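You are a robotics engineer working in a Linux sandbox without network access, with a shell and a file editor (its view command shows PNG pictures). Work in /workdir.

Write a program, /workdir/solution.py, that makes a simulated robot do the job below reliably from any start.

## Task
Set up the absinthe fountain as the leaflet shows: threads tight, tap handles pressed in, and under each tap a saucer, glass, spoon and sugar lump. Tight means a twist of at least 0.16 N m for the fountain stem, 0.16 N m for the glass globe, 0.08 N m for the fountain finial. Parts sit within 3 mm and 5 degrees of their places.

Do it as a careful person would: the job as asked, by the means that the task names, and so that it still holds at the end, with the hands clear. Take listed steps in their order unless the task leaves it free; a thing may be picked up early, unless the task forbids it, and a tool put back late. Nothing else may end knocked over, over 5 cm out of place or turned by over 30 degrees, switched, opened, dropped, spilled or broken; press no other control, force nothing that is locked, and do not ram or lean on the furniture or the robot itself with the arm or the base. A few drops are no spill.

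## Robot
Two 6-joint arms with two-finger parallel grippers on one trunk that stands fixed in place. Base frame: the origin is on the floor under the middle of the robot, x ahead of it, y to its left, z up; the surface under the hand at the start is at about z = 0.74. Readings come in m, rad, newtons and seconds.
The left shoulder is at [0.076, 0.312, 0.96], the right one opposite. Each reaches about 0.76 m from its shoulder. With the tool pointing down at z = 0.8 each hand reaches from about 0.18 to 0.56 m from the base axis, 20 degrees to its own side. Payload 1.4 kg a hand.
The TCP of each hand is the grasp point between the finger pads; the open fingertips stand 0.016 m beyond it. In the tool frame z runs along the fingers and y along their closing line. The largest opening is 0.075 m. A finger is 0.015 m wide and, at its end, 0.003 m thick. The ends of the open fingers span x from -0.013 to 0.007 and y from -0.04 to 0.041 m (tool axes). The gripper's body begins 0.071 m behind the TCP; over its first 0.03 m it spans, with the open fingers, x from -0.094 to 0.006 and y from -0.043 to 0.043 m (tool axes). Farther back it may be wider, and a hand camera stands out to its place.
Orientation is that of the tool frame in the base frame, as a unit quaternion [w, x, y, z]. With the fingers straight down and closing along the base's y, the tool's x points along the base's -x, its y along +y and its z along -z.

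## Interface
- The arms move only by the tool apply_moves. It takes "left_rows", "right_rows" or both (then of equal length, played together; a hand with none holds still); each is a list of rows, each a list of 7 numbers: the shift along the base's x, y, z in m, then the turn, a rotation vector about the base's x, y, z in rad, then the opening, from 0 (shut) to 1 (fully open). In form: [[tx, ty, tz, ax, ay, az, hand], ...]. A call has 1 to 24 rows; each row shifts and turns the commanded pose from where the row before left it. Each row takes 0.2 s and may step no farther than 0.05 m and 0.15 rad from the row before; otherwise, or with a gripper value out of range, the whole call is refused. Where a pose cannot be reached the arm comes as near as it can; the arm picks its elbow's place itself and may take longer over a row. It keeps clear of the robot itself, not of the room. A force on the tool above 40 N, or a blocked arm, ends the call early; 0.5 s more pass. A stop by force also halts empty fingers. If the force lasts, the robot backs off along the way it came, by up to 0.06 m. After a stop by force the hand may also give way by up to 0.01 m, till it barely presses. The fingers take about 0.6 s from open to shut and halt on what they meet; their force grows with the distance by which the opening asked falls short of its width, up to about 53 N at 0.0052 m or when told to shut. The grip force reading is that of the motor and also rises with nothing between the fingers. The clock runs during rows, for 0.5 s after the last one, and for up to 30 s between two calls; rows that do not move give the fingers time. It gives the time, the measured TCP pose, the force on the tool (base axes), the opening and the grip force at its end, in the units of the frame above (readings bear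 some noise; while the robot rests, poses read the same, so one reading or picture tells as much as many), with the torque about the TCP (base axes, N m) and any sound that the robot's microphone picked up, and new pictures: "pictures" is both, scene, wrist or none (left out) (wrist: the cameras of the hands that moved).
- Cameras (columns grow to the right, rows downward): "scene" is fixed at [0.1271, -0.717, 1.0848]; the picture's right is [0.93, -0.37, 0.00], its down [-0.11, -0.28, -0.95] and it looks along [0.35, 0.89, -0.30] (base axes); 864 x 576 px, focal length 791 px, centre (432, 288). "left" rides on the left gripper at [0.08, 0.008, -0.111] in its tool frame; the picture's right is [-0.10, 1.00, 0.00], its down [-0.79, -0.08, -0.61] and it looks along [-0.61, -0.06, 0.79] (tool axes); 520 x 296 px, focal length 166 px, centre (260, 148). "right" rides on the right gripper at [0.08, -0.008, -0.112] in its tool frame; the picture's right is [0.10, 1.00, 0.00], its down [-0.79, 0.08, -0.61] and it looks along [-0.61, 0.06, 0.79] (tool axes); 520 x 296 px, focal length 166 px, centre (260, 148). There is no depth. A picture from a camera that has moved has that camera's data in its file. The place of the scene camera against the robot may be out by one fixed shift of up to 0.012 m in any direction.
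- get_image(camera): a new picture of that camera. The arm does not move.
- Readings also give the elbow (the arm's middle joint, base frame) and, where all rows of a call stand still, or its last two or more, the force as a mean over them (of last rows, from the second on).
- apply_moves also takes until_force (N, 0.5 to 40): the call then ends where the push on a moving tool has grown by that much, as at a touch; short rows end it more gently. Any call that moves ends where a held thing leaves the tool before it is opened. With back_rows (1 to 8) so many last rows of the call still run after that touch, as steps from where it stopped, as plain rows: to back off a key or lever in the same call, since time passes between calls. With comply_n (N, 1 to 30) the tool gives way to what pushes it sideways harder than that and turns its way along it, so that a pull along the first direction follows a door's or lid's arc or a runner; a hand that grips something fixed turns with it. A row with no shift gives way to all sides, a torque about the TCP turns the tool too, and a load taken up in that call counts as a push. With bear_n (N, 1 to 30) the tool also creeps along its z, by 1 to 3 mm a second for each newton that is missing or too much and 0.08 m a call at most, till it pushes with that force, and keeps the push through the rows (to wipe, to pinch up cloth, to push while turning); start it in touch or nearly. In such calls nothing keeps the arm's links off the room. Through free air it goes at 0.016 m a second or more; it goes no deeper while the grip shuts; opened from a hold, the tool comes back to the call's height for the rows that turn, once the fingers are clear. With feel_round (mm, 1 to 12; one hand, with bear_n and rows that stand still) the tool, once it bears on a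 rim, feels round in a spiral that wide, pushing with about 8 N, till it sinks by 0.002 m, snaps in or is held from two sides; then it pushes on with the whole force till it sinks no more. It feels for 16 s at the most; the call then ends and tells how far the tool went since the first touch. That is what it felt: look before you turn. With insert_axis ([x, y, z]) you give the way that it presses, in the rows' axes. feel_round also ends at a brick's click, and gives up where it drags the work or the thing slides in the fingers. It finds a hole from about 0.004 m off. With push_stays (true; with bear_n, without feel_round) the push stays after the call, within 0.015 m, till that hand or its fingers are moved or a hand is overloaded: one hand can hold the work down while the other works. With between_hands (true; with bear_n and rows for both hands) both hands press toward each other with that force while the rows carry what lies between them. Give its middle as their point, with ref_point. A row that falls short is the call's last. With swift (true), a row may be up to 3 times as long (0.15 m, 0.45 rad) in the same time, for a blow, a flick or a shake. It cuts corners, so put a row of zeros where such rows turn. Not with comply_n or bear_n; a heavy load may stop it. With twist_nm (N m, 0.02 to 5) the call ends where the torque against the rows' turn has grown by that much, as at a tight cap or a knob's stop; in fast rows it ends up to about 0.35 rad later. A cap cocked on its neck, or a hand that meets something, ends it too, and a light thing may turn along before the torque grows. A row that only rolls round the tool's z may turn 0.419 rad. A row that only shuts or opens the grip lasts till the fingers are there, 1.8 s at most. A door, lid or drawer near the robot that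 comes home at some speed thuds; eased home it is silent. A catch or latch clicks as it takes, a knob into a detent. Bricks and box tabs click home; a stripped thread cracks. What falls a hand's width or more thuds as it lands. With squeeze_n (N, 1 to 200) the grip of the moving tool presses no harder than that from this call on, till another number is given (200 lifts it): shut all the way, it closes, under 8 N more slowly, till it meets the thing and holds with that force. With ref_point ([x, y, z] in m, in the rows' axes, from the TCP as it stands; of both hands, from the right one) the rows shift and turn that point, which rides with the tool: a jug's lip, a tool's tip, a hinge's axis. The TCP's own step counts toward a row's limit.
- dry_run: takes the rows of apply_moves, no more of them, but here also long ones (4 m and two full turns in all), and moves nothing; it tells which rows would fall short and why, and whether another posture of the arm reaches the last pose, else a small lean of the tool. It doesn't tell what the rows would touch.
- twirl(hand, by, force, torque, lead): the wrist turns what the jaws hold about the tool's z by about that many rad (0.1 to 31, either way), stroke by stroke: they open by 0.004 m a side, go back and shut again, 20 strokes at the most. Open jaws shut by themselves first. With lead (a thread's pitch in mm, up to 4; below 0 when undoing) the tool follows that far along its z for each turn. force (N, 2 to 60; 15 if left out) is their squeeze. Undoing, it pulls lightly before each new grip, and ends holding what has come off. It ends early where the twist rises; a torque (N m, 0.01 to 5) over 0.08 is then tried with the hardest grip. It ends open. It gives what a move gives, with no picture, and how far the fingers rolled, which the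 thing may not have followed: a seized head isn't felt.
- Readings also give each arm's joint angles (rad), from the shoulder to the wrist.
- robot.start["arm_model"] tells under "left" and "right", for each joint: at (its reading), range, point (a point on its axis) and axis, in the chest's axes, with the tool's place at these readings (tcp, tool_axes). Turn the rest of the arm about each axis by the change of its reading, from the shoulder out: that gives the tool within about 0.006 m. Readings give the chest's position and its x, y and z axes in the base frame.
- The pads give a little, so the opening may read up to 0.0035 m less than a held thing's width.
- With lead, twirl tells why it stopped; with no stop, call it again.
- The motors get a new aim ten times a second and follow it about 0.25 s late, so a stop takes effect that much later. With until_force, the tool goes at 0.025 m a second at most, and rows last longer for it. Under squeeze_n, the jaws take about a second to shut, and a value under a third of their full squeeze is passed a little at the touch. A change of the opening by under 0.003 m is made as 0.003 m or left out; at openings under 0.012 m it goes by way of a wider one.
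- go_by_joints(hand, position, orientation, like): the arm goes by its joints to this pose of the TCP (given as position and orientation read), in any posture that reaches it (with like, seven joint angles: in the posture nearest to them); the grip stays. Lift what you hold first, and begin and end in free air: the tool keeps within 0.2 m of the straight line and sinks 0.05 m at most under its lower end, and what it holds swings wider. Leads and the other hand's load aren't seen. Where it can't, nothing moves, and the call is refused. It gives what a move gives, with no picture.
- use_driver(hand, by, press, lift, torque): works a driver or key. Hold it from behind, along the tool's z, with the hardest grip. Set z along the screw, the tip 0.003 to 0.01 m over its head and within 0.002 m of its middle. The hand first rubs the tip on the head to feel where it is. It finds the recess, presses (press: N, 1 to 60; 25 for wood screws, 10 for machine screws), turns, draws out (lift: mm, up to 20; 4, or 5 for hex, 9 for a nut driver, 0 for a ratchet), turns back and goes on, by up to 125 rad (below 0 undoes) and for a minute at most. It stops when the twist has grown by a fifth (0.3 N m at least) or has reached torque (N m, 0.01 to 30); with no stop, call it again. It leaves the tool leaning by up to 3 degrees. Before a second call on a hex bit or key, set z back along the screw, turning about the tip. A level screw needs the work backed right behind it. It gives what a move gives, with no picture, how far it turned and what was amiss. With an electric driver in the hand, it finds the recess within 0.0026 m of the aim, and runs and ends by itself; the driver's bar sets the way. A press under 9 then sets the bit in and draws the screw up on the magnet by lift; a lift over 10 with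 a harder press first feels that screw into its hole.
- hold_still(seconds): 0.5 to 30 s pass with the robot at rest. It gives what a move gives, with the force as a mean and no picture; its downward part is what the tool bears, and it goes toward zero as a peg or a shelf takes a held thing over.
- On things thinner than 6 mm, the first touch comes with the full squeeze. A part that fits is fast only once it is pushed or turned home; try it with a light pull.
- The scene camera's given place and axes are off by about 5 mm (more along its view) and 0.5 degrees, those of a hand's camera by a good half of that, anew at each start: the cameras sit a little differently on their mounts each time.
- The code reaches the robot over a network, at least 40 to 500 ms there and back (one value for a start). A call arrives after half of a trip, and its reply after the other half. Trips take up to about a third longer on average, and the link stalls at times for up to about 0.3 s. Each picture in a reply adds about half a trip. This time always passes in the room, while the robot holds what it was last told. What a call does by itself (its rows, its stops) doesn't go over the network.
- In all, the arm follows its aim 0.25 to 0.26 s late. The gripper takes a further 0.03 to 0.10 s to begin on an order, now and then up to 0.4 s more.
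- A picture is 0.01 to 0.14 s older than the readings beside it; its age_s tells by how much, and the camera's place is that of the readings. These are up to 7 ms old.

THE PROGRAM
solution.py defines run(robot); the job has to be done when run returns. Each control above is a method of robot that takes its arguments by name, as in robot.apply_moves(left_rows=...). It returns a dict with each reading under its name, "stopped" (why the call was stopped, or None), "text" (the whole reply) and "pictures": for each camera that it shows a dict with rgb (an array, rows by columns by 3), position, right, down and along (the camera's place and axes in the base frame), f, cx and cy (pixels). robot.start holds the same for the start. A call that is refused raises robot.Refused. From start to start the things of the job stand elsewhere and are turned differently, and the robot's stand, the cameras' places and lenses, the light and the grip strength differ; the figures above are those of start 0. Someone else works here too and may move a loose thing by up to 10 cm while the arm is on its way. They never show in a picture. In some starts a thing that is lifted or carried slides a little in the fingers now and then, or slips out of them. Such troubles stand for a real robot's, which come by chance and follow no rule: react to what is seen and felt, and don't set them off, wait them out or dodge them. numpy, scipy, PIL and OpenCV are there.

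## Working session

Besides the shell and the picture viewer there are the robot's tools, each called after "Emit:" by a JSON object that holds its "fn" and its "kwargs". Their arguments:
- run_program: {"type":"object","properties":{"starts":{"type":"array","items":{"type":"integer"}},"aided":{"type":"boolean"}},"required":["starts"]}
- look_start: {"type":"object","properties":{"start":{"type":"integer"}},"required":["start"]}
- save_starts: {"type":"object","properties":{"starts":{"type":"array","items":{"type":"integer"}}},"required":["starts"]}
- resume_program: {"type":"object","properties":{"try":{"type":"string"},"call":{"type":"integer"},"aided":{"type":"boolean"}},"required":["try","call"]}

Start 0 reads:
clock: 0.0
left_position: [0.2546, 0.4709, 0.9855]
left_orientation: [0.0, -0.001, 1.0, 0.006]
left_force: [-0.4, 0.4, 0.2]
left_moment: [0.01, -0.01, -0.04]
left_finger_gap: 0.075
left_grip_force: 0.0
left_joint angles: [-0.616, 0.075, 0.0, 1.726, 1.333, 1.581, -0.614]
left_elbow: [0.0919, 0.3228, 1.2229]
right_position: [0.3036, -0.1377, 0.9596]
right_orientation: [-0.003, 0.001, 1.0, 0.0]
right_force: [-0.2, 0.5, 0.0]
right_moment: [0.01, 0.0, 0.02]
right_finger_gap: 0.075
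right_grip_force: 0.0
right_joint angles: [0.513, 0.229, 0.0, 1.651, 1.265, 1.567, 0.513]
right_elbow: [0.129, -0.2611, 1.2171]
chest position: [0.0002, -0.0003, 0.96]
chest axes: [[1.0, 0.0, 0.0], [0.0, 1.0, 0.0], [0.0, 0.0, 1.0]]
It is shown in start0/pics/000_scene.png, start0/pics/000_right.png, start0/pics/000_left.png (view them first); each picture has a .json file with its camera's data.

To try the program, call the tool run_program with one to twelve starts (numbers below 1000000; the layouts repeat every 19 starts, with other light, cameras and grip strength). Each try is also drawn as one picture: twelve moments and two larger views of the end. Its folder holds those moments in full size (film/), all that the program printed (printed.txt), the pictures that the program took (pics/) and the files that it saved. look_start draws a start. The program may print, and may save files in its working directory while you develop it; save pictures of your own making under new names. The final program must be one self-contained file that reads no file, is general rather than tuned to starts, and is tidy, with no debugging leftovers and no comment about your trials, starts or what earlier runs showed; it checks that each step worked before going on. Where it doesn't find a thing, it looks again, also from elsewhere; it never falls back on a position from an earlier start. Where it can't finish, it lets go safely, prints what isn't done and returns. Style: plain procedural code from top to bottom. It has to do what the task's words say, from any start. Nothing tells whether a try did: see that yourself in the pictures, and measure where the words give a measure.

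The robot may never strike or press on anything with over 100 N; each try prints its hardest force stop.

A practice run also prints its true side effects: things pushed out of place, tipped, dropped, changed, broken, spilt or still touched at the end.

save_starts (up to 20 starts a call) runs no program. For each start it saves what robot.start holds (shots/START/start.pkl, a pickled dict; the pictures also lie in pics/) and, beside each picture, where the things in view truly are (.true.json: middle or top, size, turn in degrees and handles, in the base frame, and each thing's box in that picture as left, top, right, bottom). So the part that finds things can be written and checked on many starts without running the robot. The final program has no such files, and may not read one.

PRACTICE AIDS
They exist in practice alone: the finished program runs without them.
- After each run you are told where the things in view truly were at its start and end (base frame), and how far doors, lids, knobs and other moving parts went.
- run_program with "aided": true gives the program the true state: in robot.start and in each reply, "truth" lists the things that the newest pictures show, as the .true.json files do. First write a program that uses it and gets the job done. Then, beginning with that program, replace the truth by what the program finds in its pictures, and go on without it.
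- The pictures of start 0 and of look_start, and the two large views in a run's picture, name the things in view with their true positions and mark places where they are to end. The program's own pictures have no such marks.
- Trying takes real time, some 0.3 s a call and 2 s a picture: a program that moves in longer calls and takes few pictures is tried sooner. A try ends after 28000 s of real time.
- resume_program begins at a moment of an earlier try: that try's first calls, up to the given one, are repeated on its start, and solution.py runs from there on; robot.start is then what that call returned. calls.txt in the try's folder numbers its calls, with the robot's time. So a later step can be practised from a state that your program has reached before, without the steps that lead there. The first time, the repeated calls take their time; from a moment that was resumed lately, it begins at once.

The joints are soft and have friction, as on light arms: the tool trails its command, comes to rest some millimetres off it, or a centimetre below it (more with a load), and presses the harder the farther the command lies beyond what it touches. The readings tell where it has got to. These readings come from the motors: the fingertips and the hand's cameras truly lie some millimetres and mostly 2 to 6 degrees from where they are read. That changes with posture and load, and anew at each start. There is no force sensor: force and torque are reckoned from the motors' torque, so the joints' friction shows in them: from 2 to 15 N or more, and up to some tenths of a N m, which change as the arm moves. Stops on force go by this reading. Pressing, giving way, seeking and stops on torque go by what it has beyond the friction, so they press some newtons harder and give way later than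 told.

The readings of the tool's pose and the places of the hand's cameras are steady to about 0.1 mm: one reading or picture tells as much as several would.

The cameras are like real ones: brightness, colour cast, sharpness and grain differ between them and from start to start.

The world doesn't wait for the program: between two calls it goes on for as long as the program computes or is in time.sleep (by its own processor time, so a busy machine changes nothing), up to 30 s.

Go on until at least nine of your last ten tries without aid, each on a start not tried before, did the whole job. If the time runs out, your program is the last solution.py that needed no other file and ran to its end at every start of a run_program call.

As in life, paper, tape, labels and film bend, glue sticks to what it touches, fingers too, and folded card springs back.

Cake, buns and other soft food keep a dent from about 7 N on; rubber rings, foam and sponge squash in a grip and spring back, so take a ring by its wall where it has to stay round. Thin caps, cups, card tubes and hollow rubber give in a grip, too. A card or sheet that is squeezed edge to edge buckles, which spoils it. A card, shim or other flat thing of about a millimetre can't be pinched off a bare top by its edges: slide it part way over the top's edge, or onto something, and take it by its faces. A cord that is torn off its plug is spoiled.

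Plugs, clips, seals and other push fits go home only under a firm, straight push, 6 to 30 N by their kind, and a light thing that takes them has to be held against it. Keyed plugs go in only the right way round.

```bash
cd /workdir; ls -laR . | head -50; cat start0/pics/*.json; nproc; free -g; python3 -V
```

```text
.:
total 16
drwxr-xr-x  4 agent agent 4096 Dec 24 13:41 .
drwxr-xr-x 22 root  root  4096 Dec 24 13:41 ..
drwxr-xr-x  2 agent agent 4096 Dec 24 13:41 pics
drwxr-xr-x  3 agent agent 4096 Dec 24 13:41 start0

./pics:
total 8
drwxr-xr-x 2 agent agent 4096 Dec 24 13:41 .
drwxr-xr-x 4 agent agent 4096 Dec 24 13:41 ..

./start0:
total 12
drwxr-xr-x 3 agent agent 4096 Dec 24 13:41 .
drwxr-xr-x 4 agent agent 4096 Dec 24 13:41 ..
drwxr-xr-x 2 agent agent 4096 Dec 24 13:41 pics

./start0/pics:
total 1184
drwxr-xr-x 2 agent agent   4096 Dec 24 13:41 .
drwxr-xr-x 3 agent agent   4096 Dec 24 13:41 ..
-rw-r--r-- 1 agent agent    198 Jan  1  1970 000_left.json
-rw-r--r-- 1 agent agent 208310 Jan  1  1970 000_left.png
-rw-r--r-- 1 agent agent    199 Jan  1  1970 000_right.json
-rw-r--r-- 1 agent agent 279984 Jan  1  1970 000_right.png
-rw-r--r-- 1 agent agent    198 Jan  1  1970 000_scene.json
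-rw-r--r-- 1 agent agent 698860 Jan  1  1970 000_scene.png
{"position": [0.1737, 0.4775, 1.0965], "right": [0.0957, 0.9953, 0.013], "down": [0.7869, -0.0836, 0.6113], "along": [0.6096, -0.0483, -0.7913], "f": 165.6, "cx": 260.0, "cy": 148.0, "age_s": 0.133}{"position": [0.2243, -0.1446, 1.0727], "right": [-0.0962, 0.9953, 0.0012], "down": [0.7905, 0.0756, 0.6077], "along": [0.6048, 0.0594, -0.7942], "f": 165.6, "cx": 260.0, "cy": 148.0, "age_s": 0.102}{"position": [0.1271, -0.717, 1.0848], "right": [0.9288, -0.3705, 0.0], "down": [-0.1119, -0.2806, -0.9533], "along": [0.3532, 0.8854, -0.3021], "f": 791.3, "cx": 432.0, "cy": 288.0, "age_s": 0.134}2
               total        used        free      shared  buff/cache   available
Mem:               3           0           3           0           0           3
Swap:              0           0           0
Python 3.13.15
```

View /workdir/start0/pics/000_scene.png

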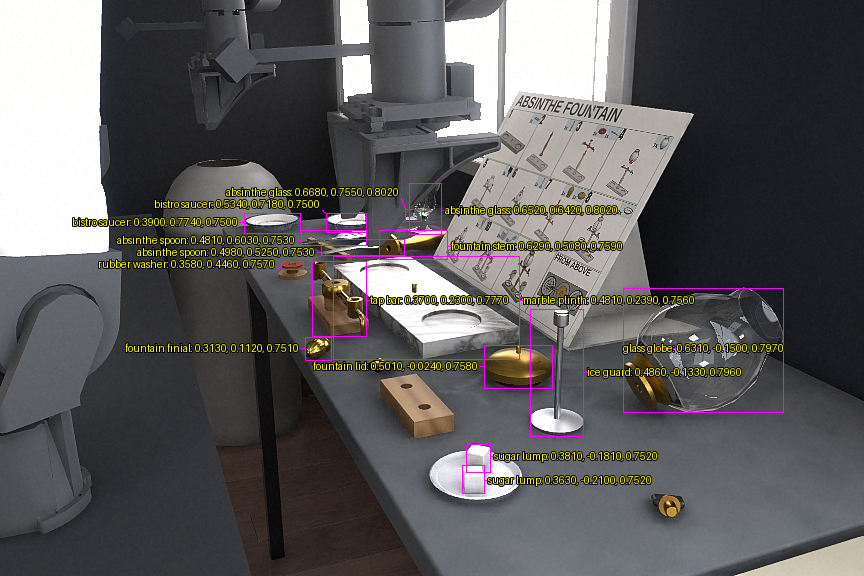

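View /workdir/start0/pics/000_right.png

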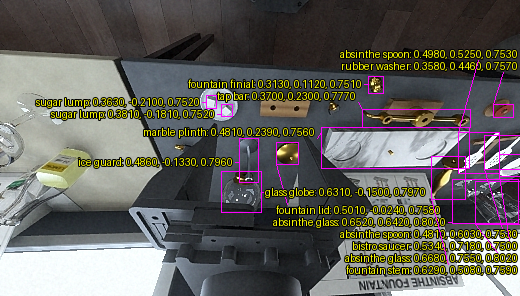

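View /workdir/start0/pics/000_left.png

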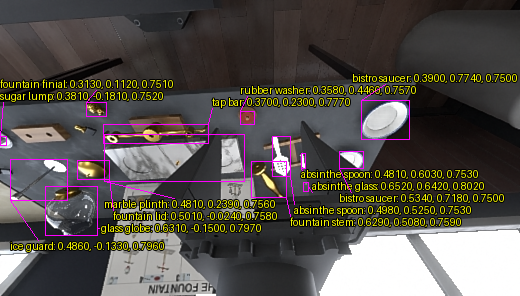

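Emit:
{"fn": "save_starts", "kwargs": {"starts": [0,1,2,3,4,5,6,7,8,9,10,11,12,13,14,15,16,17,18]}}

```text
shots/0: start.pkl, pics/000_scene.true.json, pics/000_right.true.json, pics/000_left.true.json
shots/1: start.pkl, pics/000_scene.true.json, pics/000_right.true.json, pics/000_left.true.json
shots/2: start.pkl, pics/000_scene.true.json, pics/000_right.true.json, pics/000_left.true.json
shots/3: start.pkl, pics/000_scene.true.json, pics/000_right.true.json, pics/000_left.true.json
shots/4: start.pkl, pics/000_scene.true.json, pics/000_right.true.json, pics/000_left.true.json
shots/5: start.pkl, pics/000_scene.true.json, pics/000_right.true.json, pics/000_left.true.json
shots/6: start.pkl, pics/000_scene.true.json, pics/000_right.true.json, pics/000_left.true.json
shots/7: start.pkl, pics/000_scene.true.json, pics/000_right.true.json, pics/000_left.true.json
shots/8: start.pkl, pics/000_scene.true.json, pics/000_right.true.json, pics/000_left.true.json
shots/9: start.pkl, pics/000_scene.true.json, pics/000_right.true.json, pics/000_left.true.json
shots/10: start.pkl, pics/000_scene.true.json, pics/000_right.true.json, pics/000_left.true.json
shots/11: start.pkl, pics/000_scene.true.json, pics/000_right.true.json, pics/000_left.true.json
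shots/12: start.pkl, pics/000_scene.true.json, pics/000_right.true.json, pics/000_left.true.json
shots/13: start.pkl, pics/000_scene.true.json, pics/000_right.true.json, pics/000_left.true.json
shots/14: start.pkl, pics/000_scene.true.json, pics/000_right.true.json, pics/000_left.true.json
shots/15: start.pkl, pics/000_scene.true.json, pics/000_right.true.json, pics/000_left.true.json
shots/16: start.pkl, pics/000_scene.true.json, pics/000_right.true.json, pics/000_left.true.json
shots/17: start.pkl, pics/000_scene.true.json, pics/000_right.true.json, pics/000_left.true.json
shots/18: start.pkl, pics/000_scene.true.json, pics/000_right.true.json, pics/000_left.true.json
```

```bash
cd /workdir; ls -la shots/0 shots/0/pics; cat shots/0/pics/*scene.true.json; echo; python3 -c "
import pickle
s=pickle.load(open('shots/0/start.pkl','rb'))
for k,v in s.items():
    if k=='pictures':
        for c,p in v.items(): print(c,{a:(b.shape if a=='rgb' else b) for a,b in p.items()})
    else: print(k,':',v)
"; pip list 2>/dev/null; which gcc g++ cc
```

```text
shots/0:
total 2380
drwxr-xr-x  3 agent agent    4096 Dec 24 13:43 .
drwxr-xr-x 21 agent agent    4096 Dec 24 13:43 ..
drwxr-xr-x  2 agent agent    4096 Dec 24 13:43 pics
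-rw-r--r--  1 agent agent 2421182 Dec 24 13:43 start.pkl

shots/0/pics:
total 1180
drwxr-xr-x 2 agent agent   4096 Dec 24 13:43 .
drwxr-xr-x 3 agent agent   4096 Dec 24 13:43 ..
-rw-r--r-- 1 agent agent    198 Jan  1  1970 000_left.json
-rw-r--r-- 1 agent agent 193337 Jan  1  1970 000_left.png
-rw-r--r-- 1 agent agent   2724 Jan  1  1970 000_left.true.json
-rw-r--r-- 1 agent agent    199 Jan  1  1970 000_right.json
-rw-r--r-- 1 agent agent 267011 Jan  1  1970 000_right.png
-rw-r--r-- 1 agent agent   2760 Jan  1  1970 000_right.true.json
-rw-r--r-- 1 agent agent    198 Jan  1  1970 000_scene.json
-rw-r--r-- 1 agent agent 704537 Jan  1  1970 000_scene.png
-rw-r--r-- 1 agent agent   2792 Jan  1  1970 000_scene.true.json
{"time_s": 0.0, "things": [{"name": "marble plinth", "centre": [0.481, 0.239, 0.756], "size": [0.35, 0.125, 0.033], "yaw": -88.0, "tilt": 0, "foot_top_z": [0.74, 0.773], "box": [333, 256, 519, 359]}, {"name": "tap bar", "centre": [0.37, 0.23, 0.777], "size": [0.242, 0.036, 0.034], "yaw": -90.0, "tilt": 0, "foot_top_z": [0.76, 0.794], "box": [312, 261, 366, 336]}, {"name": "rubber washer", "centre": [0.358, 0.446, 0.757], "size": [0.032, 0.032, 0.003], "yaw": -112.0, "tilt": 0, "foot_top_z": [0.756, 0.759], "box": [281, 261, 303, 269]}, {"name": "ice guard", "centre": [0.486, -0.133, 0.796], "size": [0.05, 0.05, 0.113], "yaw": -138.0, "tilt": 0, "foot_top_z": [0.74, 0.853], "box": [530, 309, 583, 436]}, {"name": "fountain lid", "centre": [0.501, -0.024, 0.758], "size": [0.073, 0.073, 0.037], "yaw": -90.0, "tilt": 0, "foot_top_z": [0.74, 0.777], "box": [484, 345, 552, 388]}, {"name": "bistro saucer", "centre": [0.39, 0.774, 0.75], "size": [0.104, 0.101, 0.02], "yaw": 50.0, "tilt": 0, "foot_top_z": [0.74, 0.76], "box": [244, 213, 300, 233]}, {"name": "absinthe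 glass", "centre": [0.652, 0.642, 0.802], "size": [0.07, 0.068, 0.125], "yaw": 125.0, "tilt": 0, "foot_top_z": [0.74, 0.865], "box": [409, 183, 441, 234]}, {"name": "absinthe spoon", "centre": [0.481, 0.603, 0.753], "size": [0.16, 0.042, 0.002], "yaw": -168.0, "tilt": 0, "foot_top_z": [0.752, 0.754], "box": [301, 230, 366, 245]}, {"name": "sugar lump", "centre": [0.381, -0.181, 0.752], "size": [0.016, 0.016, 0.016], "yaw": -136.0, "tilt": 0, "foot_top_z": [0.744, 0.76], "box": [466, 444, 490, 472]}, {"name": "bistro saucer", "centre": [0.534, 0.718, 0.75], "size": [0.104, 0.101, 0.02], "yaw": -86.0, "tilt": 0, "foot_top_z": [0.74, 0.76], "box": [326, 213, 366, 232]}, {"name": "absinthe glass", "centre": [0.668, 0.755, 0.802], "size": [0.07, 0.068, 0.125], "yaw": 88.0, "tilt": 0, "foot_top_z": [0.74, 0.865], "box": [405, 209, 421, 221]}, {"name": "absinthe spoon", "centre": [0.498, 0.525, 0.753], "size": [0.16, 0.042, 0.002], "yaw": -168.0, "tilt": 0, "foot_top_z": [0.752, 0.754], "box": [321, 239, 404, 255]}, {"name": "sugar lump", "centre": [0.363, -0.21, 0.752], "size": [0.016, 0.016, 0.016], "yaw": -106.0, "tilt": 0, "foot_top_z": [0.744, 0.76], "box": [462, 465, 484, 493]}, {"name": "fountain stem", "centre": [0.629, 0.508, 0.759], "size": [0.046, 0.046, 0.24], "yaw": 24.0, "tilt": 92, "foot_top_z": [0.731, 0.786], "box": [379, 230, 447, 259]}, {"name": "glass globe", "centre": [0.631, -0.15, 0.797], "size": [0.112, 0.109, 0.14], "yaw": 84.0, "tilt": 66, "foot_top_z": [0.718, 0.875], "box": [623, 288, 783, 412]}, {"name": "fountain finial", "centre": [0.313, 0.112, 0.751], "size": [0.022, 0.022, 0.033], "yaw": 42.0, "tilt": 90, "foot_top_z": [0.74, 0.762], "box": [305, 337, 331, 360]}]}
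stopped : None
text : clock: 0.0
left_position: [0.2546, 0.4709, 0.9855]
left_orientation: [0.0, -0.001, 1.0, 0.006]
left_force: [-0.4, 0.4, 0.2]
left_moment: [0.01, -0.01, -0.04]
left_finger_gap: 0.075
left_grip_force: 0.0
left_joint angles: [-0.616, 0.075, 0.0, 1.726, 1.333, 1.581, -0.614]
left_elbow: [0.0919, 0.3228, 1.2229]
right_position: [0.3036, -0.1377, 0.9596]
right_orientation: [-0.003, 0.001, 1.0, 0.0]
right_force: [-0.2, 0.5, 0.0]
right_moment: [0.01, 0.0, 0.02]
right_finger_gap: 0.075
right_grip_force: 0.0
right_joint angles: [0.513, 0.229, 0.0, 1.651, 1.265, 1.567, 0.513]
right_elbow: [0.129, -0.2611, 1.2171]
chest position: [0.0002, -0.0003, 0.96]
chest axes: [[1.0, 0.0, 0.0], [0.0, 1.0, 0.0], [0.0, 0.0, 1.0]]
clock : 0.0
left_position : [0.2546, 0.4709, 0.9855]
left_orientation : [0.0, -0.001, 1.0, 0.006]
left_force : [-0.4, 0.4, 0.2]
left_moment : [0.01, -0.01, -0.04]
left_finger_gap : 0.075
left_grip_force : 0.0
left_joint angles : [-0.616, 0.075, 0.0, 1.726, 1.333, 1.581, -0.614]
left_elbow : [0.0919, 0.3228, 1.2229]
right_position : [0.3036, -0.1377, 0.9596]
right_orientation : [-0.003, 0.001, 1.0, 0.0]
right_force : [-0.2, 0.5, 0.0]
right_moment : [0.01, 0.0, 0.02]
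right_finger_gap : 0.075
right_grip_force : 0.0
right_joint angles : [0.513, 0.229, 0.0, 1.651, 1.265, 1.567, 0.513]
right_elbow : [0.129, -0.2611, 1.2171]
chest position : [0.0002, -0.0003, 0.96]
chest axes : [[1.0, 0.0, 0.0], [0.0, 1.0, 0.0], [0.0, 0.0, 1.0]]
scene {'position': array([ 0.1271, -0.717 ,  1.0848]), 'right': array([ 0.9288, -0.3705,  0.    ]), 'down': array([-0.1119, -0.2806, -0.9533]), 'along': array([ 0.3532,  0.8854, -0.3021]), 'f': 791.3, 'cx': 432.0, 'cy': 288.0, 'age_s': 0.134, 'rgb': (576, 864, 3)}
right {'position': array([ 0.2243, -0.1446,  1.0727]), 'right': array([-0.0962,  0.9953,  0.0012]), 'down': array([0.7905, 0.0756, 0.6077]), 'along': array([ 0.6048,  0.0594, -0.7942]), 'f': 165.6, 'cx': 260.0, 'cy': 148.0, 'age_s': 0.102, 'rgb': (296, 520, 3)}
left {'position': array([0.1737, 0.4775, 1.0965]), 'right': array([0.0957, 0.9953, 0.013 ]), 'down': array([ 0.7869, -0.0836,  0.6113]), 'along': array([ 0.6096, -0.0483, -0.7913]), 'f': 165.6, 'cx': 260.0, 'cy': 148.0, 'age_s': 0.133, 'rgb': (296, 520, 3)}
arm_model : {'left': {'at': [-0.61662, 0.07453, 0.0, 1.727, 1.33273, 1.58057, -0.61436], 'range': [[-2.58309, 3.01942], [-1.53589, 2.05949], [0.0, 0.0], [0.03491, 3.05433], [-1.53589, 1.53589], [0.03491, 3.10669], [-2.05949, 2.05949]], 'point': [[0.06, 0.3, -0.0409], [0.0763, 0.3115, 0.0], [0.0763, 0.3115, 0.0], [0.0924, 0.3229, 0.2633], [0.2981, 0.4688, 0.2657], [0.3308, 0.492, 0.192], [0.2986, 0.4696, 0.1564]], 'axis': [[0.0, 0.0, -1.0], [-0.5784, 0.8158, 0.0], [0.0, 0.0, 0.0], [-0.5784, 0.8158, 0.0], [-0.5784, 0.8158, 0.0], [0.8158, 0.5783, 0.0075], [-0.0004, -0.0123, 0.9999]], 'slides': [False, False, False, False, False, False, False], 'tcp': [0.2546, 0.4711, 0.0254], 'tool_axes': [[-1.0, -0.0024, -0.0005], [-0.0024, 0.9999, 0.0123], [0.0004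, 0.0123, -0.9999]]}, 'right': {'at': [0.51278, 0.22846, 0.0, 1.65178, 1.26589, 1.568, 0.514], 'range': [[-2.58309, 3.01942], [-1.53589, 2.05949], [0.0, 0.0], [0.03491, 3.05433], [-1.53589, 1.53589], [0.03491, 3.10669], [-2.05949, 2.05949]], 'point': [[0.06, -0.3, -0.0409], [0.0774, -0.2902, 0.0], [0.0774, -0.2902, 0.0], [0.1295, -0.2608, 0.2571], [0.3488, -0.1374, 0.2397], [0.3829, -0.1182, 0.1655], [0.3483, -0.1375, 0.1304]], 'axis': [[0.0, 0.0, 1.0], [-0.4907, 0.8714, 0.0], [0.0, 0.0, 0.0], [-0.4907, 0.8714, 0.0], [-0.4907, 0.8714, 0.0], [-0.8713, -0.4907, 0.0045], [-0.0053, 0.0003, -1.0]], 'slides': [False, False, False, False, False, False, False], 'tcp': [0.3036, -0.1375, -0.0004], 'tool_axes': [[-1.0, 0.0011, 0.0053], [0.0011, 1.0, 0.0003], [-0.0053, 0.0003, -1.0]]}}which: no gcc in (/usr/local/sbin:/usr/local/bin:/usr/sbin:/usr/bin:/sbin:/bin)
which: no g++ in (/usr/local/sbin:/usr/local/bin:/usr/sbin:/usr/bin:/sbin:/bin)
which: no cc in (/usr/local/sbin:/usr/local/bin:/usr/sbin:/usr/bin:/sbin:/bin)
```

```bash
cd /workdir; mkdir -p t; python3 -c "
import numpy,scipy,cv2,PIL; print(numpy.__version__,scipy.__version__,cv2.__version__,PIL.__version__)
import pkgutil; print(sorted(m.name for m in pkgutil.iter_modules() if 'site-packages' in str(m.module_finder)))
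from PIL import Image
im=Image.open('shots/0/pics/000_scene.png')
im.crop((420,80,700,360)).resize((1400,1400),Image.LANCZOS).save('t/a.png')
ims=[Image.open(f'shots/{i}/pics/000_scene.png') for i in range(19)]
for k in range(0,19,6):
    W=Image.new('RGB',(864*2,576*3))
    for j,i in enumerate(ims[k:k+6]): W.paste(i,((j%2)*864,(j//2)*576))
    W.save(f't/m{k}.png')
"; lscpu | head -40
```

```text
2.3.5 1.16.1 4.12.0 12.3.0
['OpenGL', 'PIL', 'absl', 'etils', 'fsspec', 'glfw', 'importlib_resources', 'mujoco', 'numpy', 'scipy', 'typing_extensions', 'zipp']bash: lscpu: command not found
```

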